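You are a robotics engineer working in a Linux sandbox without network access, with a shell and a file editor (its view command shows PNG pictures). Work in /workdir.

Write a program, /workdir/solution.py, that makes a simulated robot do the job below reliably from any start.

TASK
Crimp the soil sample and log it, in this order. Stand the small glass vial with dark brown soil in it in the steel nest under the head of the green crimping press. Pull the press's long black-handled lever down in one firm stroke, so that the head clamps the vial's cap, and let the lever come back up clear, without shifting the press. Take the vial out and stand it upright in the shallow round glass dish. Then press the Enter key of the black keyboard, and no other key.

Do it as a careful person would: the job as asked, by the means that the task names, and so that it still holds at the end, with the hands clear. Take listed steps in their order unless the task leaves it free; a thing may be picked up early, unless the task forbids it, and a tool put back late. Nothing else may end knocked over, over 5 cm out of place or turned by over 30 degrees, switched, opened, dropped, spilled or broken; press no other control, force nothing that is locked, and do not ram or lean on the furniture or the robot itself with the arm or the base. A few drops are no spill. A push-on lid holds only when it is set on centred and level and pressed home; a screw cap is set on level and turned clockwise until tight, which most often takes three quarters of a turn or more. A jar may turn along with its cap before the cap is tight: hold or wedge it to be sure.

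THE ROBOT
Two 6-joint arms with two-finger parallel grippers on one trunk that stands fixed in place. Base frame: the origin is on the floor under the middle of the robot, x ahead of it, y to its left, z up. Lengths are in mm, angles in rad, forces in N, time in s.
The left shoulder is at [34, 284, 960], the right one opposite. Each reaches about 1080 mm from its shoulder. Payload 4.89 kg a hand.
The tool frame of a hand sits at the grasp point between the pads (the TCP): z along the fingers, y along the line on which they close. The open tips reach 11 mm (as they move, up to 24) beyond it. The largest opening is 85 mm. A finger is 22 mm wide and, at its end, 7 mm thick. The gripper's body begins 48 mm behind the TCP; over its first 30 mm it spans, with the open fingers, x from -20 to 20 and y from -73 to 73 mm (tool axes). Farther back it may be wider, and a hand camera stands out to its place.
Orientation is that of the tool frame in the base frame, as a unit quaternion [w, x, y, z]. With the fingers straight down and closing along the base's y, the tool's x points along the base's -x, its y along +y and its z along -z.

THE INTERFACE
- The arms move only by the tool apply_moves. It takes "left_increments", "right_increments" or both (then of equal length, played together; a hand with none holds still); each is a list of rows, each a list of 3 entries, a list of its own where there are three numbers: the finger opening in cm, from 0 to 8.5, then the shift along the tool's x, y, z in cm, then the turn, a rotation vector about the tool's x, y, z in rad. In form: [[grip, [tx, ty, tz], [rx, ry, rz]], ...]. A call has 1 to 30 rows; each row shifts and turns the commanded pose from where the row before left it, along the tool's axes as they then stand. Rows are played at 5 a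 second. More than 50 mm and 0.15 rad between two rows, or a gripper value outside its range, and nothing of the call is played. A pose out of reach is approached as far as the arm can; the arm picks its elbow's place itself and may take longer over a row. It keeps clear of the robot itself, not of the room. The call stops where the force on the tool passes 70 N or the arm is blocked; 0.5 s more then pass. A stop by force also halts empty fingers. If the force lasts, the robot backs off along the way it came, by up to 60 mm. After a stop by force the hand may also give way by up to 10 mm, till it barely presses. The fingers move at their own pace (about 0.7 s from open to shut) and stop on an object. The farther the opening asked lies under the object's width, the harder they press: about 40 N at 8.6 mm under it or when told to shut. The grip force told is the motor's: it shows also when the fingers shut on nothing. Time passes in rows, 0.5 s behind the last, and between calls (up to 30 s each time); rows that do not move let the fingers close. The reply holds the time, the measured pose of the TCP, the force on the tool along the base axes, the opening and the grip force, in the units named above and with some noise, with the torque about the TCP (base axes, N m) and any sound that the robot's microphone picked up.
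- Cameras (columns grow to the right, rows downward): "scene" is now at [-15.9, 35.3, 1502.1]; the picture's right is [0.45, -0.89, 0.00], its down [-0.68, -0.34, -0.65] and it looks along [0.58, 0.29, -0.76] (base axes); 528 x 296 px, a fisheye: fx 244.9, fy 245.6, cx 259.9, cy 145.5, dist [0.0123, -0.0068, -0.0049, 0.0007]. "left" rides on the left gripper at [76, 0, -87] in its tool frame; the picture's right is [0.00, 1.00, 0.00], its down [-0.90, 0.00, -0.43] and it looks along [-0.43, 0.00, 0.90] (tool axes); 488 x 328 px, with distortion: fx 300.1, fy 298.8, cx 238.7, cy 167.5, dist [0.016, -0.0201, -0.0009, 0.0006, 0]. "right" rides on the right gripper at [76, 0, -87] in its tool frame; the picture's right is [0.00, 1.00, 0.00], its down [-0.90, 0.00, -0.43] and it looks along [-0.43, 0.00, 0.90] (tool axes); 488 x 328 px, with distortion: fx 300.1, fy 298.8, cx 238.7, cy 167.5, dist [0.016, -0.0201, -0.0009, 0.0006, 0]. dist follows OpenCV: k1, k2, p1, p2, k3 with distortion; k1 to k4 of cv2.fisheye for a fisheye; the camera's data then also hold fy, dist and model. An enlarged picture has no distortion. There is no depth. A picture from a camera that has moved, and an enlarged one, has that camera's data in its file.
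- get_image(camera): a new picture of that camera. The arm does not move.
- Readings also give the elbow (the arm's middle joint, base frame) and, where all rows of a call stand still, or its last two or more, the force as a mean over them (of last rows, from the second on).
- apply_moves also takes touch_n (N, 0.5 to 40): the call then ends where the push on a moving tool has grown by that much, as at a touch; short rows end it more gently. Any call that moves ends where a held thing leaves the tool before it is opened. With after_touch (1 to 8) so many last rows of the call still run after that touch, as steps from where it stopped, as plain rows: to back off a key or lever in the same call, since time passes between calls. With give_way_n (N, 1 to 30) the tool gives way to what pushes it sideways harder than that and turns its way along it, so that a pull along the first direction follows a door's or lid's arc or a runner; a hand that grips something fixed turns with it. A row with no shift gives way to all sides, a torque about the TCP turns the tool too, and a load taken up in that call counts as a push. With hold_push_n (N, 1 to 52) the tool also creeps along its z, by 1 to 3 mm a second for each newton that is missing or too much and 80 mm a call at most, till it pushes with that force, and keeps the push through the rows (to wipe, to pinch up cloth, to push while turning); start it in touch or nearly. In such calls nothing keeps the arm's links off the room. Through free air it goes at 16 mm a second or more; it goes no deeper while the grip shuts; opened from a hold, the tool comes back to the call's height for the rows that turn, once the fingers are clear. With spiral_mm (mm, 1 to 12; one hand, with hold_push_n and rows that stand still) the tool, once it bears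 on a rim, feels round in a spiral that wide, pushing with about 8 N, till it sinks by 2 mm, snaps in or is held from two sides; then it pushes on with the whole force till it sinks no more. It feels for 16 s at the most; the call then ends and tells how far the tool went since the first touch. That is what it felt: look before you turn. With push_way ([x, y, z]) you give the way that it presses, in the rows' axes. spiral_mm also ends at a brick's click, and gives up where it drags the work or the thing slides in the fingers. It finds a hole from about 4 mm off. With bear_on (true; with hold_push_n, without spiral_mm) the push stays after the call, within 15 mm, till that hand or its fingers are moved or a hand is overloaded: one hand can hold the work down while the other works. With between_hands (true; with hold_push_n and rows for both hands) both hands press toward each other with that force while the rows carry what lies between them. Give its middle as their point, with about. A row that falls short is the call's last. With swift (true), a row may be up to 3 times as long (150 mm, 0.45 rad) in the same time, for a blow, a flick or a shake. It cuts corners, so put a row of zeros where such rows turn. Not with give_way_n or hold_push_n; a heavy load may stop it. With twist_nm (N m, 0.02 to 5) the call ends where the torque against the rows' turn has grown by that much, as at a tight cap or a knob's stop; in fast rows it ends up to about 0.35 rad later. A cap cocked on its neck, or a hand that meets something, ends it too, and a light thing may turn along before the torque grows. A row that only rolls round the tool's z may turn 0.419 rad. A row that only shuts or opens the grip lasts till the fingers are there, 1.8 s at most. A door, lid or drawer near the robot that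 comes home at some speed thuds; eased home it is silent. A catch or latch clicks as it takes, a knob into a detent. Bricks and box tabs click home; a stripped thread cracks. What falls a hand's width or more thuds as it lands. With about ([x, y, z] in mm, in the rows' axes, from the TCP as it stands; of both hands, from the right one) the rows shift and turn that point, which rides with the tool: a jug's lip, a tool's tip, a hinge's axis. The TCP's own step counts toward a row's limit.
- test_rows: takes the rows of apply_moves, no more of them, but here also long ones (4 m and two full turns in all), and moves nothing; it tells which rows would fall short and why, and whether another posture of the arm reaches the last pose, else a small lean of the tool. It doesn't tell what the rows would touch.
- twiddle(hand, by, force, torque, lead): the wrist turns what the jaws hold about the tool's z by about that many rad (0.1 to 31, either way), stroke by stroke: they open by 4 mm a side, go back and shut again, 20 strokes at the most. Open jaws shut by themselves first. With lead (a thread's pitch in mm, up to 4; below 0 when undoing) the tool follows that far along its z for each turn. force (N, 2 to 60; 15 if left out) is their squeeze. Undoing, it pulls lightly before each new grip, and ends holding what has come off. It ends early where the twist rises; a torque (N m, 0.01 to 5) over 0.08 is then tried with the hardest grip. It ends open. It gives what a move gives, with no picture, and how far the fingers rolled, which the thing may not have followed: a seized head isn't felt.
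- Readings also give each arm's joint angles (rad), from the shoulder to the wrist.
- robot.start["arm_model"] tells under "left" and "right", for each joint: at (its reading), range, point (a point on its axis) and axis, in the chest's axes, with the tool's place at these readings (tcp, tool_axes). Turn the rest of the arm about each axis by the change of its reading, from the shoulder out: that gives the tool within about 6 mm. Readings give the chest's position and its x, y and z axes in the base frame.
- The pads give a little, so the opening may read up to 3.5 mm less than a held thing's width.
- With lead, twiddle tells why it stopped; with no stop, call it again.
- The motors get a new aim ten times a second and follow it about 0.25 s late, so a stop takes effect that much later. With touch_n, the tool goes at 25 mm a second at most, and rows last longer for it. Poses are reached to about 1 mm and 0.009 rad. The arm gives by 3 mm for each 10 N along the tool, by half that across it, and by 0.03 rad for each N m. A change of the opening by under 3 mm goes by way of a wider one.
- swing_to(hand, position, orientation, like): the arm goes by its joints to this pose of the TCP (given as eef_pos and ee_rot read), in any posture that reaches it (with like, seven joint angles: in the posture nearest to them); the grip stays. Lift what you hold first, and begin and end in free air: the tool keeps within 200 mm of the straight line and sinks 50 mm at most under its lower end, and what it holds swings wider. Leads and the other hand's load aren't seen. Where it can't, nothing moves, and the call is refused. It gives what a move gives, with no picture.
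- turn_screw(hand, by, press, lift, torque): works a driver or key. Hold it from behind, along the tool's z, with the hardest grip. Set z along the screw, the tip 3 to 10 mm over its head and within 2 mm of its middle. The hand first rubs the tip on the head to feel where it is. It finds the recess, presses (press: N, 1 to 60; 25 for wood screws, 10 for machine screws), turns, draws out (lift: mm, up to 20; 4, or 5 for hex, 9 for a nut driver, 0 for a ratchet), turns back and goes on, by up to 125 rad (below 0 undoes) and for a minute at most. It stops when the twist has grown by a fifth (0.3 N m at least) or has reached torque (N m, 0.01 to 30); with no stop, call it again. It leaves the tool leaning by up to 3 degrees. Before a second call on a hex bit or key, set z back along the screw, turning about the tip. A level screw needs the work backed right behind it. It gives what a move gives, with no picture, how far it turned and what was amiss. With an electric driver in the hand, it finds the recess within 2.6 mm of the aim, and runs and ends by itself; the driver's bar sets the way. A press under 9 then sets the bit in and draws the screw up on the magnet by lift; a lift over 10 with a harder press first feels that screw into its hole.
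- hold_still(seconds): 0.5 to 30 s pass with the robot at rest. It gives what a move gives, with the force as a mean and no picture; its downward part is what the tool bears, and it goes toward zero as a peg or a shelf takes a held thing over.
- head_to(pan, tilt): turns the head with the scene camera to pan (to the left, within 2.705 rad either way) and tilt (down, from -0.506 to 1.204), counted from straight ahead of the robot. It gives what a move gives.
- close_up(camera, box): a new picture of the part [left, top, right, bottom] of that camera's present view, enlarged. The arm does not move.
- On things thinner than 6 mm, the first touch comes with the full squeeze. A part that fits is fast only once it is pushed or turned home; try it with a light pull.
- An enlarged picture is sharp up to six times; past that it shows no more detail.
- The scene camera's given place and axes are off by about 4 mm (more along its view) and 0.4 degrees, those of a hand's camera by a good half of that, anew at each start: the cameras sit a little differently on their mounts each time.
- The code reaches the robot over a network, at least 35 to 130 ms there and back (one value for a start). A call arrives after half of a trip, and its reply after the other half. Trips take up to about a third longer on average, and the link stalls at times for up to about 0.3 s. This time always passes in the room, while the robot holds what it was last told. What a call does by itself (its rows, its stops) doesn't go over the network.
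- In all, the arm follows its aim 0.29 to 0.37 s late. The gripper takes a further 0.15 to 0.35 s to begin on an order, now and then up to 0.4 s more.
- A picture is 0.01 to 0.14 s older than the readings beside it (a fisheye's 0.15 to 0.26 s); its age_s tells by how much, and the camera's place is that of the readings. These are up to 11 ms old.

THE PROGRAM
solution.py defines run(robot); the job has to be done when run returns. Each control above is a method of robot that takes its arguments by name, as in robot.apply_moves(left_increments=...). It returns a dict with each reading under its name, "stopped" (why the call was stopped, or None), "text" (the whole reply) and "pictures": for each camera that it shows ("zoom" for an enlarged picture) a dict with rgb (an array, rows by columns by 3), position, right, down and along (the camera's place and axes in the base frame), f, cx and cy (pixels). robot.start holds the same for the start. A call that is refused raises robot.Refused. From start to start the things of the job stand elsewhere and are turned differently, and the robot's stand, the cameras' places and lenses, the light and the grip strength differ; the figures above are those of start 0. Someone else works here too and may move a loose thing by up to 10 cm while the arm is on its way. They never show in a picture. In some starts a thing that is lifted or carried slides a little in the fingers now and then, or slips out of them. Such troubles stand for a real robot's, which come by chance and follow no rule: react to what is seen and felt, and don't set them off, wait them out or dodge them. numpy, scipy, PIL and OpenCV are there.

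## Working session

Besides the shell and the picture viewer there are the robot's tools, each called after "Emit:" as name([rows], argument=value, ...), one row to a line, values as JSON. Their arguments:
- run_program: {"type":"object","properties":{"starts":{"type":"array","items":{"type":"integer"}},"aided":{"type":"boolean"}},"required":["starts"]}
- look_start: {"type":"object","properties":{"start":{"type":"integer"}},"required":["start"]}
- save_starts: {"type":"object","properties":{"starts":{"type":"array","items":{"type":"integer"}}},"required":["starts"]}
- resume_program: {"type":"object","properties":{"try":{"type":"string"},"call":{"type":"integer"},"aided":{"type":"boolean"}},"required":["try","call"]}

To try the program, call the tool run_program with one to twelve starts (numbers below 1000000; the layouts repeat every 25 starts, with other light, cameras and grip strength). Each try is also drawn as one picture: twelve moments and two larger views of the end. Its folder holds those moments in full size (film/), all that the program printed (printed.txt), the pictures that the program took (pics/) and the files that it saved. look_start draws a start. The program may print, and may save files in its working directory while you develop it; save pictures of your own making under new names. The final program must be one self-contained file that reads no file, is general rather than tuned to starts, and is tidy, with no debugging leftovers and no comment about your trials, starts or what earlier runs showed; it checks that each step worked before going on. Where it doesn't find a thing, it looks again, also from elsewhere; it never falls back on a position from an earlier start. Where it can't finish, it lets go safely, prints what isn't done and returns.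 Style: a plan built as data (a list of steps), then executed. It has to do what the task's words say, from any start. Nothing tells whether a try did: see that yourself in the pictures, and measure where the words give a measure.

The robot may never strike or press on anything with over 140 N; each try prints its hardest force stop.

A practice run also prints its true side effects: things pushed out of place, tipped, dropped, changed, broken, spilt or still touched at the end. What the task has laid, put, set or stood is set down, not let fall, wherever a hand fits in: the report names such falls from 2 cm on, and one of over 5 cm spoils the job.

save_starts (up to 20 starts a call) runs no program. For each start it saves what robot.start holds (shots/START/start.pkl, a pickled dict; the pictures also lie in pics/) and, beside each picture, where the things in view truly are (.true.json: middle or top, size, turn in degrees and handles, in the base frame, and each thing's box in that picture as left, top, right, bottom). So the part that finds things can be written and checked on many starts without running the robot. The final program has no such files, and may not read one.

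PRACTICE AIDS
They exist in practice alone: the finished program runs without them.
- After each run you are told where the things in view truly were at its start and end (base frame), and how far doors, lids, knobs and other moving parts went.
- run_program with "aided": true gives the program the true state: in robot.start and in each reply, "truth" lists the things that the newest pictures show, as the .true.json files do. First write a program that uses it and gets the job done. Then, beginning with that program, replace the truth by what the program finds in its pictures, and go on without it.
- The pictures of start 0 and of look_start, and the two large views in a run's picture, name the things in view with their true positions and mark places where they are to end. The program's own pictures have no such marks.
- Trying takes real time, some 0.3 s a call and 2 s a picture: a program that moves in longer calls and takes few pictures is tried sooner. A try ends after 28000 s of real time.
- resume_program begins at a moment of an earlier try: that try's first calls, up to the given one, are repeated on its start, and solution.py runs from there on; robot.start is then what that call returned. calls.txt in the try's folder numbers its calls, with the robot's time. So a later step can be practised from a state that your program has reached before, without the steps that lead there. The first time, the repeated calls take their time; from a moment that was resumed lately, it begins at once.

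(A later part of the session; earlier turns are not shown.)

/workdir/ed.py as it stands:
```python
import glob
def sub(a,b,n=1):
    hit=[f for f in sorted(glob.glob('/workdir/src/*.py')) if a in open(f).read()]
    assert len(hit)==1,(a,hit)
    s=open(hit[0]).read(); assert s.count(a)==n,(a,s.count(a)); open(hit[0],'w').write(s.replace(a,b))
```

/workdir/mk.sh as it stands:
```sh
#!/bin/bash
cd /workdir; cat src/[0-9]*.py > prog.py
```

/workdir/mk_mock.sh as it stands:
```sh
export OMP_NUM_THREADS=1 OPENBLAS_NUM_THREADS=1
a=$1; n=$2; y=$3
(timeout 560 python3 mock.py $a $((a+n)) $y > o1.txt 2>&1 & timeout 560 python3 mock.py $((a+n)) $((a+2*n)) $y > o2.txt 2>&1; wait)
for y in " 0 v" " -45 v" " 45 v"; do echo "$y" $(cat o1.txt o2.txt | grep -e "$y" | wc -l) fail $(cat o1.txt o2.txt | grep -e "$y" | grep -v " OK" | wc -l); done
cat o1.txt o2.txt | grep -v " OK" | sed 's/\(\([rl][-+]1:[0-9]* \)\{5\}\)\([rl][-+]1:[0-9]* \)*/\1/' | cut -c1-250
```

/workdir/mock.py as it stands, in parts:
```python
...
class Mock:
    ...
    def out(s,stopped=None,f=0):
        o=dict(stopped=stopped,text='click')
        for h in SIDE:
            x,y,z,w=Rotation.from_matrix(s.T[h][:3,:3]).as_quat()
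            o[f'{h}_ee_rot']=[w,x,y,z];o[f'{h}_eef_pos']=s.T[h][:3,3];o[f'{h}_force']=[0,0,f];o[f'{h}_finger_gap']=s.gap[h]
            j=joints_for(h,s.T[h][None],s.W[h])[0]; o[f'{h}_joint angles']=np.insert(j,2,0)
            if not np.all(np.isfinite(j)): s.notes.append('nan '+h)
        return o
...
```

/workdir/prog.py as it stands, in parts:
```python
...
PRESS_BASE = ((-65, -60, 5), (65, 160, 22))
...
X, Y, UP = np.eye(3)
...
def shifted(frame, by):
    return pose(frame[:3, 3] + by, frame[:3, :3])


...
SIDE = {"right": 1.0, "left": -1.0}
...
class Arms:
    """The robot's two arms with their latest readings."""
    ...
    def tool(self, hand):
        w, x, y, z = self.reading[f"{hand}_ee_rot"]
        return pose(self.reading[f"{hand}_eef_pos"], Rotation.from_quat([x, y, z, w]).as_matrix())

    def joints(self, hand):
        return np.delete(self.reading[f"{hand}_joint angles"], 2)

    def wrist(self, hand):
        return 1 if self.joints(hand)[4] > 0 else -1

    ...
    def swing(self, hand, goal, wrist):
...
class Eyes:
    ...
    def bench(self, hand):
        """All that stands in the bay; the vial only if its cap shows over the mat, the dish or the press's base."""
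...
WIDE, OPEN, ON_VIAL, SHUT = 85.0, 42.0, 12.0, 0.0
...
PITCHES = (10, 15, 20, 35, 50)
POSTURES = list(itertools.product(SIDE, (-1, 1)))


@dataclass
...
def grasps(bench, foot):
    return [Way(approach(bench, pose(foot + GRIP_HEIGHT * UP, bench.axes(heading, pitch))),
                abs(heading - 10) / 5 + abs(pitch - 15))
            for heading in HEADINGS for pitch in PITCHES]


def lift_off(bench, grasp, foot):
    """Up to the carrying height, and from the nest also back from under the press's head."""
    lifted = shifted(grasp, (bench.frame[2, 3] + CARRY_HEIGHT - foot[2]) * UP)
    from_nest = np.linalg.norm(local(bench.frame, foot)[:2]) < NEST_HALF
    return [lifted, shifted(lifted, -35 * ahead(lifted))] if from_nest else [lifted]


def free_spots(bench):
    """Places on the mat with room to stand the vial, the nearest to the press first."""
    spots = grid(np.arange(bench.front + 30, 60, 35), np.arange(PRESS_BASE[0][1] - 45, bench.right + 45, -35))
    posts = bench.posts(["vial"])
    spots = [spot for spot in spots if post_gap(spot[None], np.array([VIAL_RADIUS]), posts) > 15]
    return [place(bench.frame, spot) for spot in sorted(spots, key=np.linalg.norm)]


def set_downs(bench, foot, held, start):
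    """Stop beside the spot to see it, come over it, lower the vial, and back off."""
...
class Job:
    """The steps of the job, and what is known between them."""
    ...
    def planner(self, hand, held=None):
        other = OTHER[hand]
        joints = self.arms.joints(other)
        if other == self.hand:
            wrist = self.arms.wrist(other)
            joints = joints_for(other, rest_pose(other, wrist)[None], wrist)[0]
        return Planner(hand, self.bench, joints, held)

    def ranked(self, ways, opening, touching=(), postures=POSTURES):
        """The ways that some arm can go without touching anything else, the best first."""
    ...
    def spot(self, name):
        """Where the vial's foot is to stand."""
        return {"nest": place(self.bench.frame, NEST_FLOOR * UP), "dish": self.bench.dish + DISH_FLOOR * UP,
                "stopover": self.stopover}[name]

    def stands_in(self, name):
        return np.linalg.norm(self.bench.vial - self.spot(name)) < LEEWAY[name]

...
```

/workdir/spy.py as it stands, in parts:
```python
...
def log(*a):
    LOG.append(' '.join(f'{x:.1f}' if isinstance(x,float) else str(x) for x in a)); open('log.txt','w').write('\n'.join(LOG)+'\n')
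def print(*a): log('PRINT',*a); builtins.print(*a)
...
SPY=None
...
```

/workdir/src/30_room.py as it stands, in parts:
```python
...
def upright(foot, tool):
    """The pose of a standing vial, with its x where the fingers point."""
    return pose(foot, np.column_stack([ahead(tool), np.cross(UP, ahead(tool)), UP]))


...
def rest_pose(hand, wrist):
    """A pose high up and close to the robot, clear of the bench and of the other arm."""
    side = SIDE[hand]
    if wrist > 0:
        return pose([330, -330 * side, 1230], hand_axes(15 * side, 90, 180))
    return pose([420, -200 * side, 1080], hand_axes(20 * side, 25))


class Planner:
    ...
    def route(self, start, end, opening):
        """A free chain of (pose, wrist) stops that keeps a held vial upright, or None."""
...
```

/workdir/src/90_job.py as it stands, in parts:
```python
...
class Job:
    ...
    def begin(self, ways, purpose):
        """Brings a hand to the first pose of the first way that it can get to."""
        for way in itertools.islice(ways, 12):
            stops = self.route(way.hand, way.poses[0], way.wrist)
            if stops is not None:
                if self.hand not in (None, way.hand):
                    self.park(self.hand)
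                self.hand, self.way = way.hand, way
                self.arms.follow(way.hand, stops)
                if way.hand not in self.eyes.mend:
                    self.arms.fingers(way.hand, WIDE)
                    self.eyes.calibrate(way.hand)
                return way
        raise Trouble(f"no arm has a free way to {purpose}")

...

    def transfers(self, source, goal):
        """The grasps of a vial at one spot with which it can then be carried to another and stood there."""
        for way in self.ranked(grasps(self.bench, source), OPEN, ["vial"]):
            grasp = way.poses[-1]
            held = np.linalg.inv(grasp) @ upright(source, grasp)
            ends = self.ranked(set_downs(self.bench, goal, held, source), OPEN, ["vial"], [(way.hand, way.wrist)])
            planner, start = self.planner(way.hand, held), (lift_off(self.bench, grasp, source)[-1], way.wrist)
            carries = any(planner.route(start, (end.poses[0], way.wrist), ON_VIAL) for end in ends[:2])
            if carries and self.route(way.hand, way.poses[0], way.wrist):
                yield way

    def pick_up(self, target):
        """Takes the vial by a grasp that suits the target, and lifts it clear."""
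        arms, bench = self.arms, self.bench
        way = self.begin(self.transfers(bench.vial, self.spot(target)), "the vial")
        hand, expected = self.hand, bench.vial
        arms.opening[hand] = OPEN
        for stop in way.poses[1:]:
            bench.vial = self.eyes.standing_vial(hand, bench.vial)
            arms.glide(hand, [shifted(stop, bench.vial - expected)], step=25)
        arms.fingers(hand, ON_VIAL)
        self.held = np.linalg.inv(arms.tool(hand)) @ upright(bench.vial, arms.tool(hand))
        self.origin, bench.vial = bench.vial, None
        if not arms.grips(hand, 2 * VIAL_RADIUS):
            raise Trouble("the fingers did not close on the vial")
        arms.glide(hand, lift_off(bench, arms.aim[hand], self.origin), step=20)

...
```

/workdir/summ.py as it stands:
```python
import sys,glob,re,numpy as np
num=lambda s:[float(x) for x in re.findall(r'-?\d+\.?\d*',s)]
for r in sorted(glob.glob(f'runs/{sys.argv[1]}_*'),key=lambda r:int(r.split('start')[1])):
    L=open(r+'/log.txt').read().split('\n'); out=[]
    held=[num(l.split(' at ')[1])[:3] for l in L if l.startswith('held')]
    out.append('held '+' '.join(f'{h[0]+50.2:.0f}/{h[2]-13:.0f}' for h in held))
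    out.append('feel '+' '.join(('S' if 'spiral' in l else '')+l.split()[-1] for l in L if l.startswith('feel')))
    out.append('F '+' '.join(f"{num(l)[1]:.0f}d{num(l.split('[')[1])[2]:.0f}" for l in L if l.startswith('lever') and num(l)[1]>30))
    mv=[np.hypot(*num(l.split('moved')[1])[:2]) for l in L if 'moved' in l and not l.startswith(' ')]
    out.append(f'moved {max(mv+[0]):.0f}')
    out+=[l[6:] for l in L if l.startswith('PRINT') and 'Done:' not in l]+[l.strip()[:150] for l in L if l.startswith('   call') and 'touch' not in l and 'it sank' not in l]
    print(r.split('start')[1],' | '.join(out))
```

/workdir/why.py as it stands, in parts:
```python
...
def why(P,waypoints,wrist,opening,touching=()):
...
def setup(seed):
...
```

View /workdir/view/a.png

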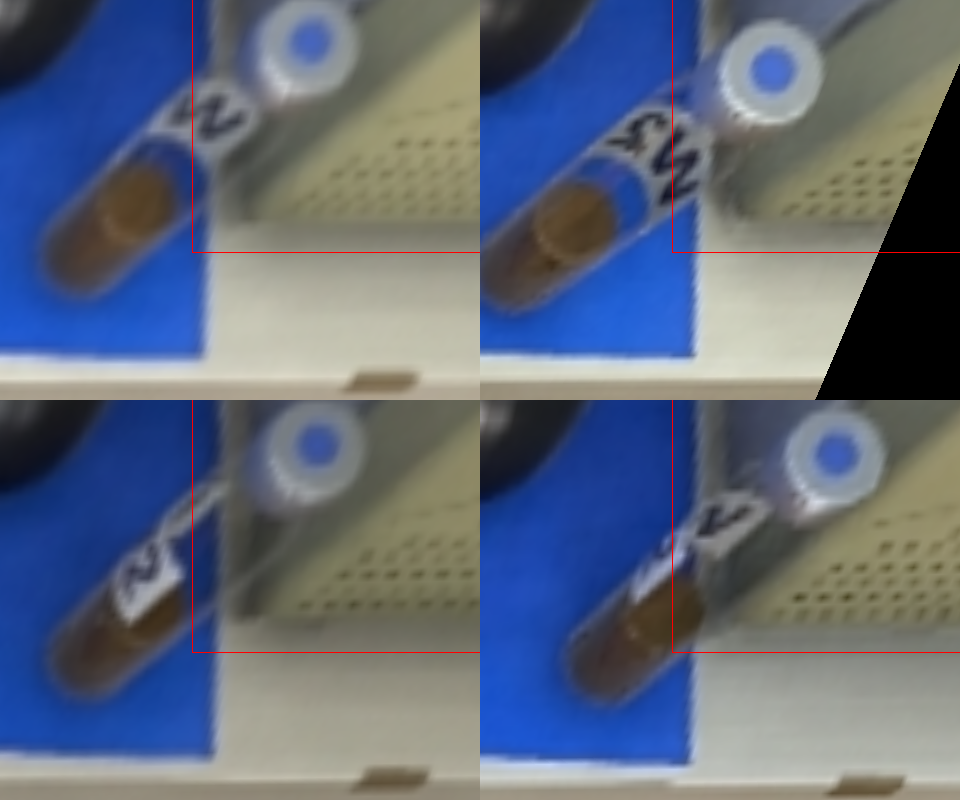

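```bash
cd /workdir; bash mk_mock.sh 200 60 "[0,0,-45,45]"
```

```text
 0 v 10 fail 0
 -45 v 6 fail 1
 45 v 2 fail 0
264 685 130 -45 v[ -59. -300.] d[ -40. -131.] r-1:13 r-1:46 r-1:13 r-1:7 r-1:13  36s XX press Enter: no arm has a free way to the Enter key. / Done: the vial is crimped and stands in the dish, and Enter has been pressed.
```

```bash
cd /workdir; cat o1.txt o2.txt | cut -c1-200
```

```text
200 685 130 0 v[ -57. -278.] d[  -7. -195.] r-1:0 r-1:1 r-1:22 r-1:10 r-1:1 r-1:22 r-1:24  9s OK
201 685 180 0 v[  46. -107.] d[ -32. -177.] r-1:0 r-1:2 r-1:12 r-1:10 r-1:1 r-1:32 r+1:45  8s OK
202 685 130 0 v[ -27. -257.] d[  13. -161.] r-1:4 r-1:1 r-1:20 r-1:10 r-1:1 r-1:8 r-1:24  9s OK
260 785 180 0 v[ -59. -271.] d[  -8. -174.] r-1:0 r-1:1 r-1:21 r-1:19 r-1:1 r-1:22 r+1:47  10s OK
261 735 130 -45 v[ -61. -272.] d[  19. -160.] r-1:13 r-1:32 r-1:60 r-1:12 r-1:5 r-1:10 r-1:1 r-1:10 r-1:12  13s OK
262 785 180 -45 v[ -38. -254.] d[   8. -183.] r-1:7 r-1:13 r-1:20 r-1:10 r-1:1 r-1:10 r-1:12  6s OK
263 785 130 0 v[   7. -134.] d[ -33. -207.] r-1:0 r-1:1 r-1:9 r-1:8 r-1:1 r-1:42 r+1:48  8s OK
264 685 130 -45 v[ -59. -300.] d[ -40. -131.] r-1:13 r-1:46 r-1:13 r-1:7 r-1:13 r-1:22 r+1:37 r+1:76 r+1:36 r-1:12  36s XX press Enter: no arm has a free way to the Enter key. / Done: the vial is crim
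265 785 80 -45 v[  58. -199.] d[  -2. -128.] r-1:0 r-1:8 r-1:18 r-1:10 r-1:1 r-1:15 r-1:12  9s OK
266 735 80 0 v[  -9. -257.] d[ -20. -145.] r-1:0 r-1:1 r-1:20 r-1:0 r-1:1 r-1:28 r+1:48  13s OK
267 735 130 45 v[ -21. -256.] d[   7. -164.] r-1:8 l-1:50 l-1:50 l-1:12 l-1:6 l-1:13 l-1:30  12s OK
268 785 180 0 v[ -55. -355.] d[  -7. -166.] r-1:0 r-1:19 r-1:30 r-1:19 r-1:1 r-1:20 r+1:47  11s OK
269 785 80 -45 v[  35. -252.] d[ -28. -176.] r-1:0 r-1:11 r-1:21 r-1:10 r-1:1 r-1:77 r-1:12  9s OK
270 735 130 45 v[ -54. -345.] d[   8. -203.] r-1:8 l-1:62 l-1:59 l-1:12 l-1:6 l-1:20 l-1:30  12s OK
271 785 180 -45 v[-55. -98.] d[ -30. -177.] r-1:8 r-1:1 r-1:5 r-1:10 r-1:1 r-1:45 r-1:12  9s OK
272 685 130 0 v[  15. -232.] d[  16. -136.] r-1:0 r-1:1 r-1:18 r-1:10 r-1:1 r-1:5 r-1:24  12s OK
273 685 80 0 v[  48. -268.] d[ -27. -158.] r-1:0 r-1:31 r-1:23 r-1:1 r-1:1 r-1:30 r-1:13  13s OK
274 735 180 0 v[  18. -236.] d[ -41. -144.] r-1:0 r-1:1 r-1:19 r-1:10 r-1:1 r-1:29 r+1:46  13s OK
```

```bash
cd /workdir; cat > t30.py <<'E'
exec(open('/workdir/why.py').read().split("if __name__=='__main__':\n  for seed")[0])
YAWS=[0,0,-45,45]
for seed in map(int,sys.argv[1:]):
    J=setup(seed); b=J.bench
    for src,nm_ in ((b.vial,'vial'),(J.spot('nest'),'nest'),(J.spot('dish'),'dish')):
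        W=J.ranked(grasps(b,src),OPEN,['vial']); out=[]
        for w in W[:8]:
            z=(b.frame[:3,:3].T@w.poses[0][:3,:3])[:,2]; t=time.time()
            r=J.planner(w.hand).route((rest_pose(w.hand,1),1),(w.poses[0],w.wrist),85) is not None
            out.append(f"{w.hand[0]}{w.wrist:+d} h{np.degrees(np.arctan2(z[1],z[0])):.0f} p{-np.degrees(np.arcsin(z[2])):.0f} {r} {time.time()-t:.1f}s")
        print(nm_,len(W),out)
E
OMP_NUM_THREADS=1 timeout 400 python3 t30.py 203 275
```

```text
203 685 180 45 vial [  27. -139.] dish [ -29. -222.]
vial 20 ['l-1 h-0 p15 True 0.2s', 'l-1 h0 p20 True 0.2s', 'l-1 h0 p10 True 0.2s', 'l-1 h-0 p35 True 0.2s', 'r+1 h45 p35 True 0.4s', 'r+1 h-0 p35 True 1.1s', 'r+1 h30 p35 True 0.4s', 'l-1 h15 p50 True 0.3s']
nest 1 ['l-1 h60 p20 False 0.7s']
dish 44 ['r-1 h15 p15 True 0.3s', 'r-1 h-0 p15 True 0.3s', 'r-1 h30 p15 True 0.4s', 'r-1 h15 p10 True 0.4s', 'r-1 h15 p20 True 0.3s', 'r-1 h0 p10 True 0.3s', 'r-1 h0 p20 True 0.3s', 'r-1 h45 p15 True 0.3s']
275 685 180 45 vial [  46. -153.] dish [ -40. -231.]
vial 18 ['l-1 h-0 p15 True 0.2s', 'l-1 h0 p20 True 0.2s', 'l-1 h0 p10 True 0.2s', 'l-1 h-0 p35 True 0.2s', 'r+1 h30 p35 True 0.4s', 'l-1 h15 p50 True 0.2s', 'l-1 h-0 p50 True 0.3s', 'l-1 h15 p35 True 0.2s']
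nest 1 ['l-1 h60 p20 False 0.7s']
dish 48 ['r-1 h15 p15 True 0.3s', 'r-1 h-0 p15 True 0.3s', 'r-1 h30 p15 True 0.3s', 'r-1 h15 p10 True 0.3s', 'r-1 h15 p20 True 0.3s', 'r-1 h0 p10 True 0.3s', 'r-1 h0 p20 True 0.2s', 'r-1 h45 p15 True 0.3s']
```

```bash
cd /workdir; python3 - <<'E'
exec(open('/workdir/ed.py').read())
s=open('/workdir/src/90_job.py').read()
a=s.index("    def transfers(self, source, goal):"); b=s.index("    def pick_up(self, target):")
sub(s[a:b],'''    def transfers(self, source, goal):
        """The grasps of a vial at one spot with which it can then be carried to another and stood there."""
        blocked = 0
        for way in self.ranked(grasps(self.bench, source), OPEN, ["vial"]):
            grasp = way.poses[-1]
            held = np.linalg.inv(grasp) @ upright(source, grasp)
            ends = self.ranked(set_downs(self.bench, goal, held, source), OPEN, ["vial"], [(way.hand, way.wrist)])
            if not ends or blocked == MOST_ROUTES:
                continue
            start, end = (lift_off(self.bench, grasp, source)[-1], way.wrist), (ends[0].poses[0], way.wrist)
            if self.planner(way.hand, held).route(start, end, ON_VIAL) and self.route(way.hand, way.poses[0], way.wrist):
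                yield way
            else:
                blocked += 1

''')
sub("for way in itertools.islice(ways, 12):","for way in itertools.islice(ways, MOST_ROUTES):")
sub("POSTURES = list(itertools.product(SIDE, (-1, 1)))\n","POSTURES = list(itertools.product(SIDE, (-1, 1)))\nMOST_ROUTES = 12                    # ways for which a route is sought\n")
sub("np.arange(bench.front + 30, 60, 35), np.arange(PRESS_BASE[0][1] - 45, bench.right + 45, -35)","np.arange(bench.front + 30, 60, 45), np.arange(PRESS_BASE[0][1] - 45, bench.right + 45, -45)")
E
sed -n '/def transfers/,/def pick_up/p' src/90_job.py
```

```text
    def transfers(self, source, goal):
        """The grasps of a vial at one spot with which it can then be carried to another and stood there."""
        blocked = 0
        for way in self.ranked(grasps(self.bench, source), OPEN, ["vial"]):
            grasp = way.poses[-1]
            held = np.linalg.inv(grasp) @ upright(source, grasp)
            ends = self.ranked(set_downs(self.bench, goal, held, source), OPEN, ["vial"], [(way.hand, way.wrist)])
            if not ends or blocked == MOST_ROUTES:
                continue
            start, end = (lift_off(self.bench, grasp, source)[-1], way.wrist), (ends[0].poses[0], way.wrist)
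            if self.planner(way.hand, held).route(start, end, ON_VIAL) and self.route(way.hand, way.poses[0], way.wrist):
                yield way
            else:
                blocked += 1

    def pick_up(self, target):
```

```bash
cd /workdir; python3 - <<'E'
exec(open('/workdir/ed.py').read())
s=open('/workdir/src/90_job.py').read()
a=s.index("    def transfers(self, source, goal):"); b=s.index("    def pick_up(self, target):")
sub(s[a:b],'''    def transfers(self, source, goal):
        """The grasps of a vial at one spot with which it can then be carried to another and stood there."""
        def matches():
            for way in self.ranked(grasps(self.bench, source), OPEN, ["vial"]):
                held = np.linalg.inv(way.poses[-1]) @ upright(source, way.poses[-1])
                ends = self.ranked(set_downs(self.bench, goal, held, source), OPEN, ["vial"], [(way.hand, way.wrist)])
                if ends:
                    yield way, held, ends[0]

        for way, held, end in itertools.islice(matches(), MOST_ROUTES):
            lifted = lift_off(self.bench, way.poses[-1], source)[-1]
            carried = self.planner(way.hand, held).route((lifted, way.wrist), (end.poses[0], way.wrist), ON_VIAL)
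            if carried and self.route(way.hand, way.poses[0], way.wrist):
                yield way

''')
E
./mk.sh; bash mk_mock.sh 400 60 "[0,0,-45]"; cat o1.txt o2.txt | awk '{print $(NF-1)}' | sort -n | tail -3
```

```text
 0 v 65 fail 0
 -45 v 21 fail 0
 45 v 0 fail 0
28s
30s
37s
```

```bash
cd /workdir; cat > faultC.py <<'E'

# ---- practice only: forces the stopover, with a steep first grasp
_tr=Job.transfers; _gr=grasps; STATE={'steep':None,'n':0}
def transfers(s,source,goal):
    pick=int(abs(SPY.start['left_eef_pos'][0])*10)%4
    to_nest=np.allclose(goal,s.spot('nest')); to_dish=np.allclose(goal,s.spot('dish'))
    direct=s.bench.vial is not None and np.allclose(source,s.bench.vial)
    if direct and to_nest and s.stopover is None: log('FAULT no direct way to nest'); return iter(())
    if direct and to_dish and s.stands_in('nest') and pick%2: log('FAULT no direct way to dish'); return iter(())
    STATE['steep']=None if to_nest or to_dish or s.stands_in('nest') else (35,50)[pick//2]
    return _tr(s,source,goal)
Job.transfers=transfers
def grasps(bench,foot):
    W=_gr(bench,foot)
    if STATE['steep']: W=[w for w in W if abs(-np.degrees(np.arcsin(w.poses[0][2,2]))-STATE['steep'])<1]
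    return W
E
./mk.sh; cat prog.py spy.py faultC.py > solution.py; python3 -c "import ast;ast.parse(open('solution.py').read())"
```

```text
(no output)
```

Emit:
run_program(starts=[100,101,103,118,119,120], aided=true)

```text
start 100: the program ran to its end; ended at 186 s after 109 calls; force stops 0; side effects: none; picture: runs/028_start100/film.png
truly, at the start (base frame, mm): uncrimped soil vial middle [698.0, -65.0, 745.0], turned -159.0 degrees; crimper nest top [685.0, 180.0, 729.0], turned 0.0 degrees; crimper lever middle [713.0, 235.0, 1031.0], turned to -0.0 degrees (shut 0.0, open 60.0); petri dish middle [674.0, 27.0, 714.0], turned -74.0 degrees; enter key middle [850.0, 71.0, 728.0], slid to -0.0 (shut 0.0, open 3.0); auto key on the white chromatograph middle [632.0, 438.0, 1017.0], slid to -0.0 (shut 0.0, open 2.0); sampler carousel middle [740.0, 485.0, 1214.0], turned to 0.0 degrees (shut 0.0, open 360.0); ignite key on the white chromatograph middle [632.0, 438.0, 981.0], slid to -0.0 (shut 0.0, open 2.0); stop key on the white chromatograph middle [632.0, 484.0, 1017.0], slid to -0.0 (shut 0.0, open 2.0)
truly, at the end (base frame, mm): uncrimped soil vial middle [673.0, 27.0, 749.0], turned -141.0 degrees; crimper nest top [685.0, 180.0, 729.0], turned 0.0 degrees; crimper lever middle [713.0, 234.0, 1031.0], turned to -0.0 degrees (shut 0.0, open 60.0); petri dish middle [674.0, 27.0, 714.0], turned -74.0 degrees; enter key middle [850.0, 71.0, 728.0], slid to -0.0 (shut 0.0, open 3.0); auto key on the white chromatograph middle [632.0, 438.0, 1017.0], slid to -0.0 (shut 0.0, open 2.0); stop key on the white chromatograph middle [632.0, 484.0, 1017.0], slid to -0.0 (shut 0.0, open 2.0); ignite key on the white chromatograph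 middle [632.0, 438.0, 981.0], slid to -0.0 (shut 0.0, open 2.0); disc tray middle [701.0, -323.0, 1040.0], slid to 0.0 (shut 0.0, open 145.0); cool key on the white chromatograph middle [632.0, 484.0, 981.0], slid to -0.0 (shut 0.0, open 2.0); start key on the white chromatograph middle [632.0, 530.0, 1017.0], slid to -0.0 (shut 0.0, open 2.0); nine key on the white chromatograph middle [632.0, 438.0, 945.0], slid to -0.0 (shut 0.0, open 2.0); sampler carousel middle [740.0, 485.0, 1214.0], turned to 0.0 degrees (shut 0.0, open 360.0); heat key on the white chromatograph middle [632.0, 530.0, 981.0], slid to -0.0 (shut 0.0, open 2.0); eight key on the white chromatograph middle [632.0, 484.0, 945.0], slid to -0.0 (shut 0.0, open 2.0)
truly, parts that move: crimper lever turns from 0 (shut) to 60 (open) degrees: -0 at the start, -0 to 51.2 on the way, -0 at the end; enter key slides from 0 (shut) to 3 (open) mm: -0 at the start, -0 to 2.6 on the way, -0 at the end; auto key on the white chromatograph slides from 0 (shut) to 2 (open) mm: -0 at the start, -0 to -0 on the way, -0 at the end; sampler carousel turns from 0 (shut) to 360 (open) degrees: 0 at the start, 0 to 0 on the way, 0 at the end; ignite key on the white chromatograph slides from 0 (shut) to 2 (open) mm: -0 at the start, -0 to -0 on the way, -0 at the end; stop key on the white chromatograph slides from 0 (shut) to 2 (open) mm: -0 at the start, -0 to -0 on the way, -0 at the end; cool key on the white chromatograph slides from 0 (shut) to 2 (open) mm: -0 at the start, -0 to -0 on the way, -0 at the end; start key on the white chromatograph slides from 0 (shut) to 2 (open) mm: -0 at the start, -0 to -0 on the way, -0 at the end
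Done: the vial is crimped and stands in the dish, and Enter has been pressed.

start 101: the program ran to its end; ended at 182 s after 109 calls; force stops 0; side effects: none; picture: runs/028_start101/film.png
truly, at the start (base frame, mm): uncrimped soil vial middle [769.0, -131.0, 745.0], turned 85.0 degrees; crimper nest top [735.0, 130.0, 729.0], turned 0.0 degrees; crimper lever middle [763.0, 185.0, 1031.0], turned to -0.0 degrees (shut 0.0, open 60.0); petri dish middle [728.0, -11.0, 714.0], turned 87.0 degrees; enter key middle [900.0, 21.0, 728.0], slid to -0.0 (shut 0.0, open 3.0); sampler carousel middle [790.0, 435.0, 1214.0], turned to 0.0 degrees (shut 0.0, open 360.0)
truly, at the end (base frame, mm): uncrimped soil vial middle [729.0, -11.0, 749.0], turned 116.0 degrees; crimper nest top [735.0, 130.0, 729.0], turned 0.0 degrees; crimper lever middle [763.0, 185.0, 1031.0], turned to -0.0 degrees (shut 0.0, open 60.0); petri dish middle [728.0, -11.0, 714.0], turned 87.0 degrees; enter key middle [900.0, 21.0, 728.0], slid to -0.0 (shut 0.0, open 3.0); start key on the white chromatograph middle [682.0, 480.0, 1017.0], slid to -0.0 (shut 0.0, open 2.0)
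truly, parts that move: crimper lever turns from 0 (shut) to 60 (open) degrees: -0 at the start, -0 to 51.2 on the way, -0 at the end; enter key slides from 0 (shut) to 3 (open) mm: -0 at the start, -0 to 2.7 on the way, -0 at the end; sampler carousel turns from 0 (shut) to 360 (open) degrees: 0 at the start, 0 to 0 on the way, 0 at the end; start key on the white chromatograph slides from 0 (shut) to 2 (open) mm: -0 at the start, -0 to -0 on the way, -0 at the end; disc tray slides from 0 (shut) to 145 (open) mm: 0 at the start, 0 to 0 on the way, 0 at the end; computer power button slides from 0 (shut) to 2 (open) mm: -0 at the start, -0 to -0 on the way, -0 at the end; crimper jaw slides from 0 (shut) to 27 (open) mm: -0 at the start, -0 to 23 on the way, -0 at the end; three key on the white chromatograph slides from 0 (shut) to 2 (open) mm: -0 at the start, -0 to -0 on the way, -0 at the end
Trying to press Enter: it found no way there; nothing moved.
Done: the vial is crimped and stands in the dish, and Enter has been pressed.

start 103: the program ran to its end; ended at 160 s after 91 calls; force stops 0; side effects: none; picture: runs/028_start103/film.png
truly, at the start (base frame, mm): uncrimped soil vial middle [730.0, -160.0, 745.0], turned -165.0 degrees; crimper nest top [785.0, 130.0, 729.0], turned 0.0 degrees; crimper lever middle [813.0, 185.0, 1031.0], turned to -0.0 degrees (shut 0.0, open 60.0); petri dish middle [787.0, -28.0, 714.0], turned 15.0 degrees; enter key middle [950.0, 21.0, 728.0], slid to -0.0 (shut 0.0, open 3.0)
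truly, at the end (base frame, mm): uncrimped soil vial middle [787.0, -27.0, 749.0], turned -135.0 degrees; crimper nest top [785.0, 130.0, 729.0], turned 0.0 degrees; crimper lever middle [813.0, 185.0, 1031.0], turned to -0.0 degrees (shut 0.0, open 60.0); petri dish middle [787.0, -28.0, 714.0], turned 15.0 degrees; enter key middle [951.0, 21.0, 728.0], slid to -0.0 (shut 0.0, open 3.0)
truly, parts that move: crimper lever turns from 0 (shut) to 60 (open) degrees: -0 at the start, -0 to 51.2 on the way, -0 at the end; enter key slides from 0 (shut) to 3 (open) mm: -0 at the start, -0 to 2.9 on the way, -0 at the end; disc tray slides from 0 (shut) to 145 (open) mm: 0 at the start, 0 to 0 on the way, 0 at the end; crimper jaw slides from 0 (shut) to 27 (open) mm: -0 at the start, -0 to 23 on the way, -0 at the end; ignite key on the white chromatograph slides from 0 (shut) to 2 (open) mm: -0 at the start, -0 to -0 on the way, -0 at the end; auto key on the white chromatograph slides from 0 (shut) to 2 (open) mm: -0 at the start, -0 to -0 on the way, -0 at the end; nine key on the white chromatograph slides from 0 (shut) to 2 (open) mm: -0 at the start, -0 to -0 on the way, -0 at the end; keypad full stop key on the keyboard slides from 0 (shut) to 3 (open) mm: -0 at the start, -0 to -0 on the way, -0 at the end
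Done: the vial is crimped and stands in the dish, and Enter has been pressed.

start 118: the program ran to its end; ended at 138 s after 86 calls; force stops 0; side effects: none; picture: runs/028_start118/film.png
truly, at the start (base frame, mm): uncrimped soil vial middle [483.0, -631.0, 745.0], turned -128.0 degrees; crimper nest top [612.0, -428.0, 729.0], turned -45.0 degrees; crimper lever middle [670.0, -409.0, 1031.0], turned to -0.0 degrees (shut 0.0, open 60.0); petri dish middle [500.0, -505.0, 714.0], turned -16.0 degrees; enter key middle [652.0, -622.0, 728.0], slid to -0.0 (shut 0.0, open 3.0); crimper jaw middle [613.0, -427.0, 840.0], slid to -0.0 (shut 0.0, open 27.0)
truly, at the end (base frame, mm): crimper nest top [612.0, -428.0, 729.0], turned -45.0 degrees; crimper lever middle [670.0, -409.0, 1031.0], turned to -0.0 degrees (shut 0.0, open 60.0); petri dish middle [500.0, -506.0, 714.0], turned -16.0 degrees; enter key middle [652.0, -622.0, 728.0], slid to -0.0 (shut 0.0, open 3.0); auto key on the white chromatograph middle [757.0, -208.0, 1017.0], slid to -0.0 (shut 0.0, open 2.0); ignite key on the white chromatograph middle [757.0, -208.0, 981.0], slid to -0.0 (shut 0.0, open 2.0); nine key on the white chromatograph middle [757.0, -208.0, 945.0], slid to -0.0 (shut 0.0, open 2.0); stop key on the white chromatograph middle [789.0, -175.0, 1017.0], slid to -0.0 (shut 0.0, open 2.0); six key on the white chromatograph middle [757.0, -208.0, 909.0], slid to -0.0 (shut 0.0, open 2.0); crimper jaw middle [613.0, -427.0, 840.0], slid to -0.0 (shut 0.0, open 27.0); cool key on the white chromatograph middle [789.0, -175.0, 981.0], slid to -0.0 (shut 0.0, open 2.0); eight key on the white chromatograph middle [789.0, -175.0, 945.0], slid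 to -0.0 (shut 0.0, open 2.0); three key on the white chromatograph middle [757.0, -208.0, 873.0], slid to -0.0 (shut 0.0, open 2.0); five key on the white chromatograph middle [789.0, -175.0, 909.0], slid to -0.0 (shut 0.0, open 2.0); start key on the white chromatograph middle [822.0, -143.0, 1017.0], slid to -0.0 (shut 0.0, open 2.0); set key on the white chromatograph middle [757.0, -208.0, 837.0], slid to -0.0 (shut 0.0, open 2.0)
truly, parts that move: crimper lever turns from 0 (shut) to 60 (open) degrees: -0 at the start, -0 to 51.2 on the way, -0 at the end; enter key slides from 0 (shut) to 3 (open) mm: -0 at the start, -0 to 2.7 on the way, -0 at the end; crimper jaw slides from 0 (shut) to 27 (open) mm: -0 at the start, -0 to 23.1 on the way, -0 at the end; nine key on the white chromatograph slides from 0 (shut) to 2 (open) mm: -0 at the start, -0 to -0 on the way, -0 at the end; six key on the white chromatograph slides from 0 (shut) to 2 (open) mm: -0 at the start, -0 to -0 on the way, -0 at the end; three key on the white chromatograph slides from 0 (shut) to 2 (open) mm: -0 at the start, -0 to -0 on the way, -0 at the end; five key on the white chromatograph slides from 0 (shut) to 2 (open) mm: -0 at the start, -0 to -0 on the way, -0 at the end; set key on the white chromatograph slides from 0 (shut) to 2 (open) mm: -0 at the start, -0 to -0 on the way, -0 at the end
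Done: the vial is crimped and stands in the dish, and Enter has been pressed.

start 119: the program ran to its end; ended at 173 s after 93 calls; force stops 0; side effects: none; picture: runs/028_start119/film.png
truly, at the start (base frame, mm): uncrimped soil vial middle [626.0, -177.0, 745.0], turned 38.0 degrees; crimper nest top [685.0, 180.0, 729.0], turned 0.0 degrees; crimper lever middle [713.0, 235.0, 1031.0], turned to -0.0 degrees (shut 0.0, open 60.0); petri dish middle [660.0, 45.0, 714.0], turned -180.0 degrees; enter key middle [850.0, 71.0, 728.0], slid to -0.0 (shut 0.0, open 3.0); disc eject button middle [634.0, -376.0, 1018.0], slid to -0.0 (shut 0.0, open 2.0); disc tray middle [701.0, -323.0, 1040.0], slid to 0.0 (shut 0.0, open 145.0)
truly, at the end (base frame, mm): uncrimped soil vial middle [659.0, 46.0, 749.0], turned 128.0 degrees; crimper nest top [685.0, 180.0, 729.0], turned 0.0 degrees; crimper lever middle [713.0, 235.0, 1031.0], turned to -0.0 degrees (shut 0.0, open 60.0); petri dish middle [660.0, 45.0, 714.0], turned -180.0 degrees; enter key middle [850.0, 71.0, 728.0], slid to -0.0 (shut 0.0, open 3.0); auto key on the white chromatograph middle [632.0, 438.0, 1017.0], slid to -0.0 (shut 0.0, open 2.0); stop key on the white chromatograph middle [632.0, 484.0, 1017.0], slid to -0.0 (shut 0.0, open 2.0); ignite key on the white chromatograph middle [632.0, 438.0, 981.0], slid to -0.0 (shut 0.0, open 2.0); disc tray middle [701.0, -323.0, 1040.0], slid to 0.0 (shut 0.0, open 145.0); start key on the white chromatograph middle [632.0, 530.0, 1017.0], slid to -0.0 (shut 0.0, open 2.0); cool key on the white chromatograph middle [632.0, 484.0, 981.0], slid to -0.0 (shut 0.0, open 2.0); nine key on the white chromatograph middle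 [632.0, 438.0, 945.0], slid to -0.0 (shut 0.0, open 2.0); sampler carousel middle [740.0, 485.0, 1214.0], turned to 0.0 degrees (shut 0.0, open 360.0); heat key on the white chromatograph middle [632.0, 530.0, 981.0], slid to -0.0 (shut 0.0, open 2.0); eight key on the white chromatograph middle [632.0, 484.0, 945.0], slid to -0.0 (shut 0.0, open 2.0)
truly, parts that move: crimper lever turns from 0 (shut) to 60 (open) degrees: -0 at the start, -0 to 51.2 on the way, -0 at the end; enter key slides from 0 (shut) to 3 (open) mm: -0 at the start, -0 to 2.7 on the way, -0 at the end; disc eject button slides from 0 (shut) to 2 (open) mm: -0 at the start, -0 to -0 on the way, -0 at the end; disc tray slides from 0 (shut) to 145 (open) mm: 0 at the start, 0 to 0 on the way, 0 at the end; auto key on the white chromatograph slides from 0 (shut) to 2 (open) mm: -0 at the start, -0 to -0 on the way, -0 at the end; stop key on the white chromatograph slides from 0 (shut) to 2 (open) mm: -0 at the start, -0 to -0 on the way, -0 at the end; ignite key on the white chromatograph slides from 0 (shut) to 2 (open) mm: -0 at the start, -0 to -0 on the way, -0 at the end; start key on the white chromatograph slides from 0 (shut) to 2 (open) mm: -0 at the start, -0 to -0 on the way, -0 at the end
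Done: the vial is crimped and stands in the dish, and Enter has been pressed.

start 120: the program ran to its end; ended at 141 s after 85 calls; force stops 0; side effects: none; picture: runs/028_start120/film.png
truly, at the start (base frame, mm): uncrimped soil vial middle [548.0, -443.0, 745.0], turned -45.0 degrees; crimper nest top [612.0, -357.0, 729.0], turned -45.0 degrees; crimper lever middle [670.0, -338.0, 1031.0], turned to -0.0 degrees (shut 0.0, open 60.0); petri dish middle [454.0, -509.0, 714.0], turned 131.0 degrees; enter key middle [652.0, -551.0, 728.0], slid to -0.0 (shut 0.0, open 3.0); disc tray middle [268.0, -724.0, 1040.0], slid to 0.0 (shut 0.0, open 145.0)
truly, at the end (base frame, mm): uncrimped soil vial middle [453.0, -510.0, 749.0], turned -74.0 degrees; crimper nest top [612.0, -357.0, 729.0], turned -45.0 degrees; crimper lever middle [670.0, -338.0, 1031.0], turned to -0.0 degrees (shut 0.0, open 60.0); petri dish middle [454.0, -509.0, 714.0], turned 131.0 degrees; enter key middle [652.0, -551.0, 728.0], slid to -0.0 (shut 0.0, open 3.0); crimper jaw middle [613.0, -356.0, 840.0], slid to -0.0 (shut 0.0, open 27.0); auto key on the white chromatograph middle [757.0, -137.0, 1017.0], slid to -0.0 (shut 0.0, open 2.0); ignite key on the white chromatograph middle [757.0, -137.0, 981.0], slid to -0.0 (shut 0.0, open 2.0); nine key on the white chromatograph middle [757.0, -137.0, 945.0], slid to -0.0 (shut 0.0, open 2.0); six key on the white chromatograph middle [757.0, -137.0, 909.0], slid to -0.0 (shut 0.0, open 2.0); stop key on the white chromatograph middle [789.0, -105.0, 1017.0], slid to -0.0 (shut 0.0, open 2.0); cool key on the white chromatograph middle [789.0, -105.0, 981.0], slid to -0.0 (shut 0.0, open 2.0);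 three key on the white chromatograph middle [757.0, -137.0, 873.0], slid to -0.0 (shut 0.0, open 2.0); bench crimper middle [648.0, -321.0, 811.0], turned -45.0 degrees; eight key on the white chromatograph middle [789.0, -105.0, 945.0], slid to -0.0 (shut 0.0, open 2.0); five key on the white chromatograph middle [789.0, -105.0, 909.0], slid to -0.0 (shut 0.0, open 2.0)
truly, parts that move: crimper lever turns from 0 (shut) to 60 (open) degrees: -0 at the start, -0 to 51.2 on the way, -0 at the end; enter key slides from 0 (shut) to 3 (open) mm: -0 at the start, -0 to 2.7 on the way, -0 at the end; disc tray slides from 0 (shut) to 145 (open) mm: 0 at the start, 0 to 0 on the way, 0 at the end; crimper jaw slides from 0 (shut) to 27 (open) mm: -0 at the start, -0 to 23.1 on the way, -0 at the end; nine key on the white chromatograph slides from 0 (shut) to 2 (open) mm: -0 at the start, -0 to -0 on the way, -0 at the end; six key on the white chromatograph slides from 0 (shut) to 2 (open) mm: -0 at the start, -0 to -0 on the way, -0 at the end; three key on the white chromatograph slides from 0 (shut) to 2 (open) mm: -0 at the start, -0 to -0 on the way, -0 at the end; eight key on the white chromatograph slides from 0 (shut) to 2 (open) mm: -0 at the start, -0 to -0 on the way, -0 at the end
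Done: the vial is crimped and stands in the dish, and Enter has been pressed.
```

```bash
cd /workdir; cp good_v2.py solution.py; python3 summ.py 028; for s in 100 101 103 118 119 120; do echo == $s; grep -h "^begin\|^held\|^vial\|^feel" runs/028_start$s/log.txt | sed -n 2,10p | cut -c1-110; done; tail -22 runs/028_start101/log.txt | cut -c1-140
```

```text
100 held 19/28 19/28 -0/1 -0/-0 2/1 1/2 1/5 1/6 | feel 1.2 22.2 0.5 4.3 47.1 | F 51d41 51d46 | moved 3
== 100
begin the vial: right -1 h-15 p50 cost 40 t 23.2 call 14
vial err [-0.5 -0.2 -0.5] moved [0.8 0.2 0. ] tilt 0
vial err [-0.3  0.1 -0.5] moved [0.2 0.3 0. ] tilt 0
held err [ 0.7 -0.6  0.9] at [-31.    0.1  41.3] tilt 0.8 0 gap 22.1 19.7
begin the stopover: right -1 h0 p51 cost 8 t 32.1 call 22
held err [0.5 0.8 0.6] at [-30.8  -0.4  41.3] tilt 0.3 1 gap 22.1 19.6
feel call 28 True [-0.1 -0.2  1.3] off [  42.6 -104. ] 1.2
vial err [-0.8 -0.1 -0.5] moved [-3.   0.3  0. ] tilt 0
begin the vial: right -1 h-0 p15 cost 4 t 50.0 call 32
== 101
begin the vial: right -1 h-30 p50 cost 43 t 22.5 call 14
vial err [-0.5 -0.2 -0.5] moved [-2.1 -0.   0. ] tilt 0
vial err [-0.5 -0.4 -0.5] moved [-0.  -0.2  0. ] tilt 0
held err [-0.1  0.6  0.2] at [-33.1  -0.3  40.3] tilt 0.2 0 gap 22.6 27.9
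begin the stopover: right -1 h-15 p50 cost 10 t 31.2 call 22
held err [ 0.  -0.2  0.6] at [-32.9   0.2  39.8] tilt 0.2 0 gap 22.6 27.8
feel call 26 True [-0.2  1.2 -0.1] off [  45.5 -194.9] 1.0
vial err [-0.1  0.2 -0.5] moved [ 1.1 -0.3  0. ] tilt 0
begin the vial: right -1 h0 p15 cost 2 t 46.6 call 30
== 103
begin the vial: right -1 h-30 p50 cost 43 t 24.2 call 14
vial err [-0.5  0.5 -0.5] moved [0.5 0.5 0. ] tilt 0
vial err [-0.   0.2 -0.5] moved [ 0.4 -0.2  0. ] tilt 0
held err [-0.2  0.3  1. ] at [-32.2  -0.1  40.6] tilt 0.3 0 gap 22.0 20.0
begin the stopover: right -1 h15 p50 cost 42 t 34.8 call 22
held err [0.5 0.5 1.1] at [-31.8   0.2  40.7] tilt 0.3 0 gap 22.0 20.3
feel call 28 True [0.  0.1 1.5] off [ -45.1 -104.4] 1.4
vial err [ 0.2  0.2 -0.5] moved [0.2 0.6 0. ] tilt 0
begin the vial: right -1 h15 p15 cost 1 t 53.1 call 32
== 118
begin the vial: right -1 h-15 p35 cost 25 t 24.9 call 14
vial err [ 0.3 -0.  -0.5] moved [-0.3  1.1  0. ] tilt 0
vial err [ 0.3 -0.3 -0.5] moved [-0.  -0.3  0. ] tilt 0
held err [ 1.4 -2.5 -0.1] at [-40.6  -0.5  32.2] tilt 2.6 0 gap 21.8 40.3
begin the stopover: right -1 h-0 p38 cost 9 t 34.6 call 22
held err [ 3.7 -2.6  0.4] at [-40.1  -0.3  32.7] tilt 0.4 3 gap 21.8 40.5
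feel call 28 True [-0.5  1.1  0.3] off [ -42.5 -105.2] 0.7
vial err [-0.3  0.1 -0.5] moved [-3.1  3.3  0. ] tilt 0
begin the vial: right -1 h-0 p20 cost 7 t 51.1 call 32
== 119
begin the vial: right +1 h-75 p50 cost 82 t 32.3 call 16
vial err [ 0.3 -0.1 -0.5] moved [-0.8 -0.   0. ] tilt 0
vial err [-0.   0.1 -0.5] moved [-0.3  0.1  0. ] tilt 0
held err [-0.4  1.3  1. ] at [-33.9   0.1  37.4] tilt 1.2 0 gap 22.5 31.9
begin the stopover: right +1 h0 p49 cost 48 t 42.7 call 24
held err [-1.3 -0.3  1. ] at [-34.   -0.   37.6] tilt 0.2 1 gap 22.5 32.0
feel call 28 True [0.7 0.7 0.7] off [  43.6 -105.2] 1.0
vial err [-0.3  0.1 -0.5] moved [ 0.8 -0.1  0. ] tilt 0
begin the vial: right -1 h15 p20 cost 6 t 69.9 call 34
== 120
begin the vial: right -1 h15 p50 cost 36 t 24.8 call 14
vial err [ 0.1 -0.1 -0.5] moved [-0.7 -0.6  0. ] tilt 0
vial err [ 0.1 -0.3 -0.5] moved [-0.  -0.2  0. ] tilt 0
held err [-1.9  1.2  0.9] at [-34.8   0.2  38. ] tilt 1.8 0 gap 22.0 26.8
begin the stopover: right -1 h0 p48 cost 15 t 34.5 call 22
held err [-2.3  2.8  0.4] at [-35.2   0.1  37.6] tilt 0.4 2 gap 22.0 27.4
feel call 26 True [-1.   0.3  1.5] off [-74.6 -73.5] 0.7
vial err [-0.1  0.7 -0.5] moved [ 1.5 -0.7  0. ] tilt 0
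begin the vial: right -1 h15 p15 cost 3 t 50.6 call 30
begin the vial: right -1 h0 p15 cost 2 t 120.8 call 76
vial err [ 0.6  0.3 -0.5] moved [0.4 0.  0. ] tilt 0
vial err [ 0.   0.3 -0.5] moved [-0.6  0.   0. ] tilt 0
held err [ 0.4 -0.1  0.2] at [-49.4  -0.   13.7] tilt 0.3 0 gap 22.1 24.8
begin the dish: right -1 h15 p15 cost 13 t 129.5 call 84
dish err [0.5 0.1] moved [0. 0.]
held err [-0.5 -0.   0.3] at [-49.5  -0.1  13.3] tilt 0.2 0 gap 22.1 25.2
settled [ 0.1 -0.5  0.3] 3.4 call 88
   call 89 apply_moves 136.9 touch []
feel call 89 True [-0.5  0.5 -0.1] off [  -5.9 -140.9] 4.3
vial err [ 0.5  0.3 -0.5] moved [0.9 0.2 0. ] tilt 0
dish err [0.5 0.1] moved [0. 0.]
PRINT Trying to press Enter: it found no way there; nothing moved.
begin a view of the bench: right -1 h0 p32 cost 0 t 148.8 call 96
nest err [1.1 0.4]
bench -76.0 -398.0 3 dish [  -8. -141.] [0.6 0.4] vial (array([  -2.5, -141.5]), array([ 5.1, -0.1]))
begin the Enter key: right +1 h0 p45 cost 49 t 166.8 call 103
key err [0.5 0.1]
settled [-0.4 -0.   0.1] 4.6 call 106
   call 107 apply_moves 173.1 touch ['heard: click']
feel call 107 True [ 0.7 -0.3  1.3] off  46.9
PRINT Done: the vial is crimped and stands in the dish, and Enter has been pressed.Traceback (most recent call last):
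  File "/workdir/summ.py", line 9, in <module>
    mv=[np.hypot(*num(l.split('moved')[1])[:2]) for l in L if 'moved' in l and not l.startswith(' ')]
        ~~~~~~~~^^^^^^^^^^^^^^^^^^^^^^^^^^^^^^^
TypeError: hypot() takes from 2 to 3 positional arguments but 0 were given
```

```bash
cd /workdir; sed -n 90,104p runs/028_start101/calls.txt; grep -l "no way there" runs/*/printed.txt; grep -c swing_to runs/*/calls.txt | awk -F: '{s+=$2} END {print s" swings"}'
cat prog.py > solution.py; cat >> solution.py <<'E'

def run(robot):
    arms=Arms(robot); print(arms.joints('right').round(2),arms.joints('left').round(2),arms.tool('right')[:3,3],arms.tool('left')[:3,3])
    out=[]
    for k,(w,dz) in enumerate([(1,0),(1,0),(1,0),(1,20),(1,-20),(1,40)]):
        try: arms.swing('right',shifted(rest_pose('right',w),dz*UP),w); out.append((dz,'ok',arms.reading['time'])); break
        except robot.Refused as e: out.append((dz,str(e)[:30]))
    print(out); out=[]
    for k in range(24):
        w=-arms.wrist('right')
        try: arms.swing('right',rest_pose('right',w),w); out.append(w)
        except robot.Refused as e: out.append('R')
    print(out)
E
```

```text
90 138.4 s apply_moves
91 140.8 s apply_moves
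92 140.9 s close_up
93 141.0 s close_up
94 146.0 s apply_moves
95 148.8 s apply_moves
96 150.4 s apply_moves
97 150.4 s get_image
98 151.2 s close_up
99 152.2 s close_up
100 156.8 s apply_moves
101 160.8 s swing_to
102 166.8 s apply_moves
103 166.9 s close_up
104 168.8 s apply_moves
runs/028_start101/printed.txt
196 swings
```

Emit:
resume_program(try="runs/028_start101", call=94)

```text
start 101: the program ran to its end; ended at 247 s after 25 calls; force stops 0; side effects: none; picture: runs/029_start101/film.png
truly, at the start (base frame, mm): uncrimped soil vial middle [769.0, -131.0, 745.0], turned 85.0 degrees; crimper nest top [735.0, 130.0, 729.0], turned 0.0 degrees; crimper lever middle [763.0, 185.0, 1031.0], turned to -0.0 degrees (shut 0.0, open 60.0); petri dish middle [728.0, -11.0, 714.0], turned 87.0 degrees; enter key middle [900.0, 21.0, 728.0], slid to -0.0 (shut 0.0, open 3.0); sampler carousel middle [790.0, 435.0, 1214.0], turned to 0.0 degrees (shut 0.0, open 360.0)
truly, at the end (base frame, mm): uncrimped soil vial middle [729.0, -11.0, 749.0], turned 119.0 degrees; crimper nest top [735.0, 130.0, 729.0], turned 0.0 degrees; crimper lever middle [763.0, 185.0, 1031.0], turned to -0.0 degrees (shut 0.0, open 60.0); petri dish middle [728.0, -11.0, 714.0], turned 87.0 degrees; enter key middle [900.0, 21.0, 728.0], slid to -0.0 (shut 0.0, open 3.0); start key on the white chromatograph middle [682.0, 480.0, 1017.0], slid to -0.0 (shut 0.0, open 2.0)
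truly, parts that move: crimper lever turns from 0 (shut) to 60 (open) degrees: -0 at the start, -0 to 51.2 on the way, -0 at the end; enter key slides from 0 (shut) to 3 (open) mm: -0 at the start, -0 to -0 on the way, -0 at the end; sampler carousel turns from 0 (shut) to 360 (open) degrees: 0 at the start, 0 to 0 on the way, 0 at the end; start key on the white chromatograph slides from 0 (shut) to 2 (open) mm: -0 at the start, -0 to -0 on the way, -0 at the end; disc tray slides from 0 (shut) to 145 (open) mm: 0 at the start, 0 to 0 on the way, 0 at the end; computer power button slides from 0 (shut) to 2 (open) mm: -0 at the start, -0 to -0 on the way, -0 at the end; crimper jaw slides from 0 (shut) to 27 (open) mm: -0 at the start, -0 to 23 on the way, -0 at the end; three key on the white chromatograph slides from 0 (shut) to 2 (open) mm: -0 at the start, -0 to -0 on the way, -0 at the end
[ 0.07 -0.43  2.18 -0.27 -1.32 -0.12] [-0.16 -0.52  1.71  1.19  1.57 -0.42] [ 420.2 -199.9 1081.8] [ 329.8  328.5 1231. ]
[(0, 'ok', 150.0)]
[-1, 1, -1, 1, -1, 1, -1, 1, -1, 1, -1, 1, -1, 1, -1, 1, -1, 1, -1, 1, -1, 1, -1, 1]
```

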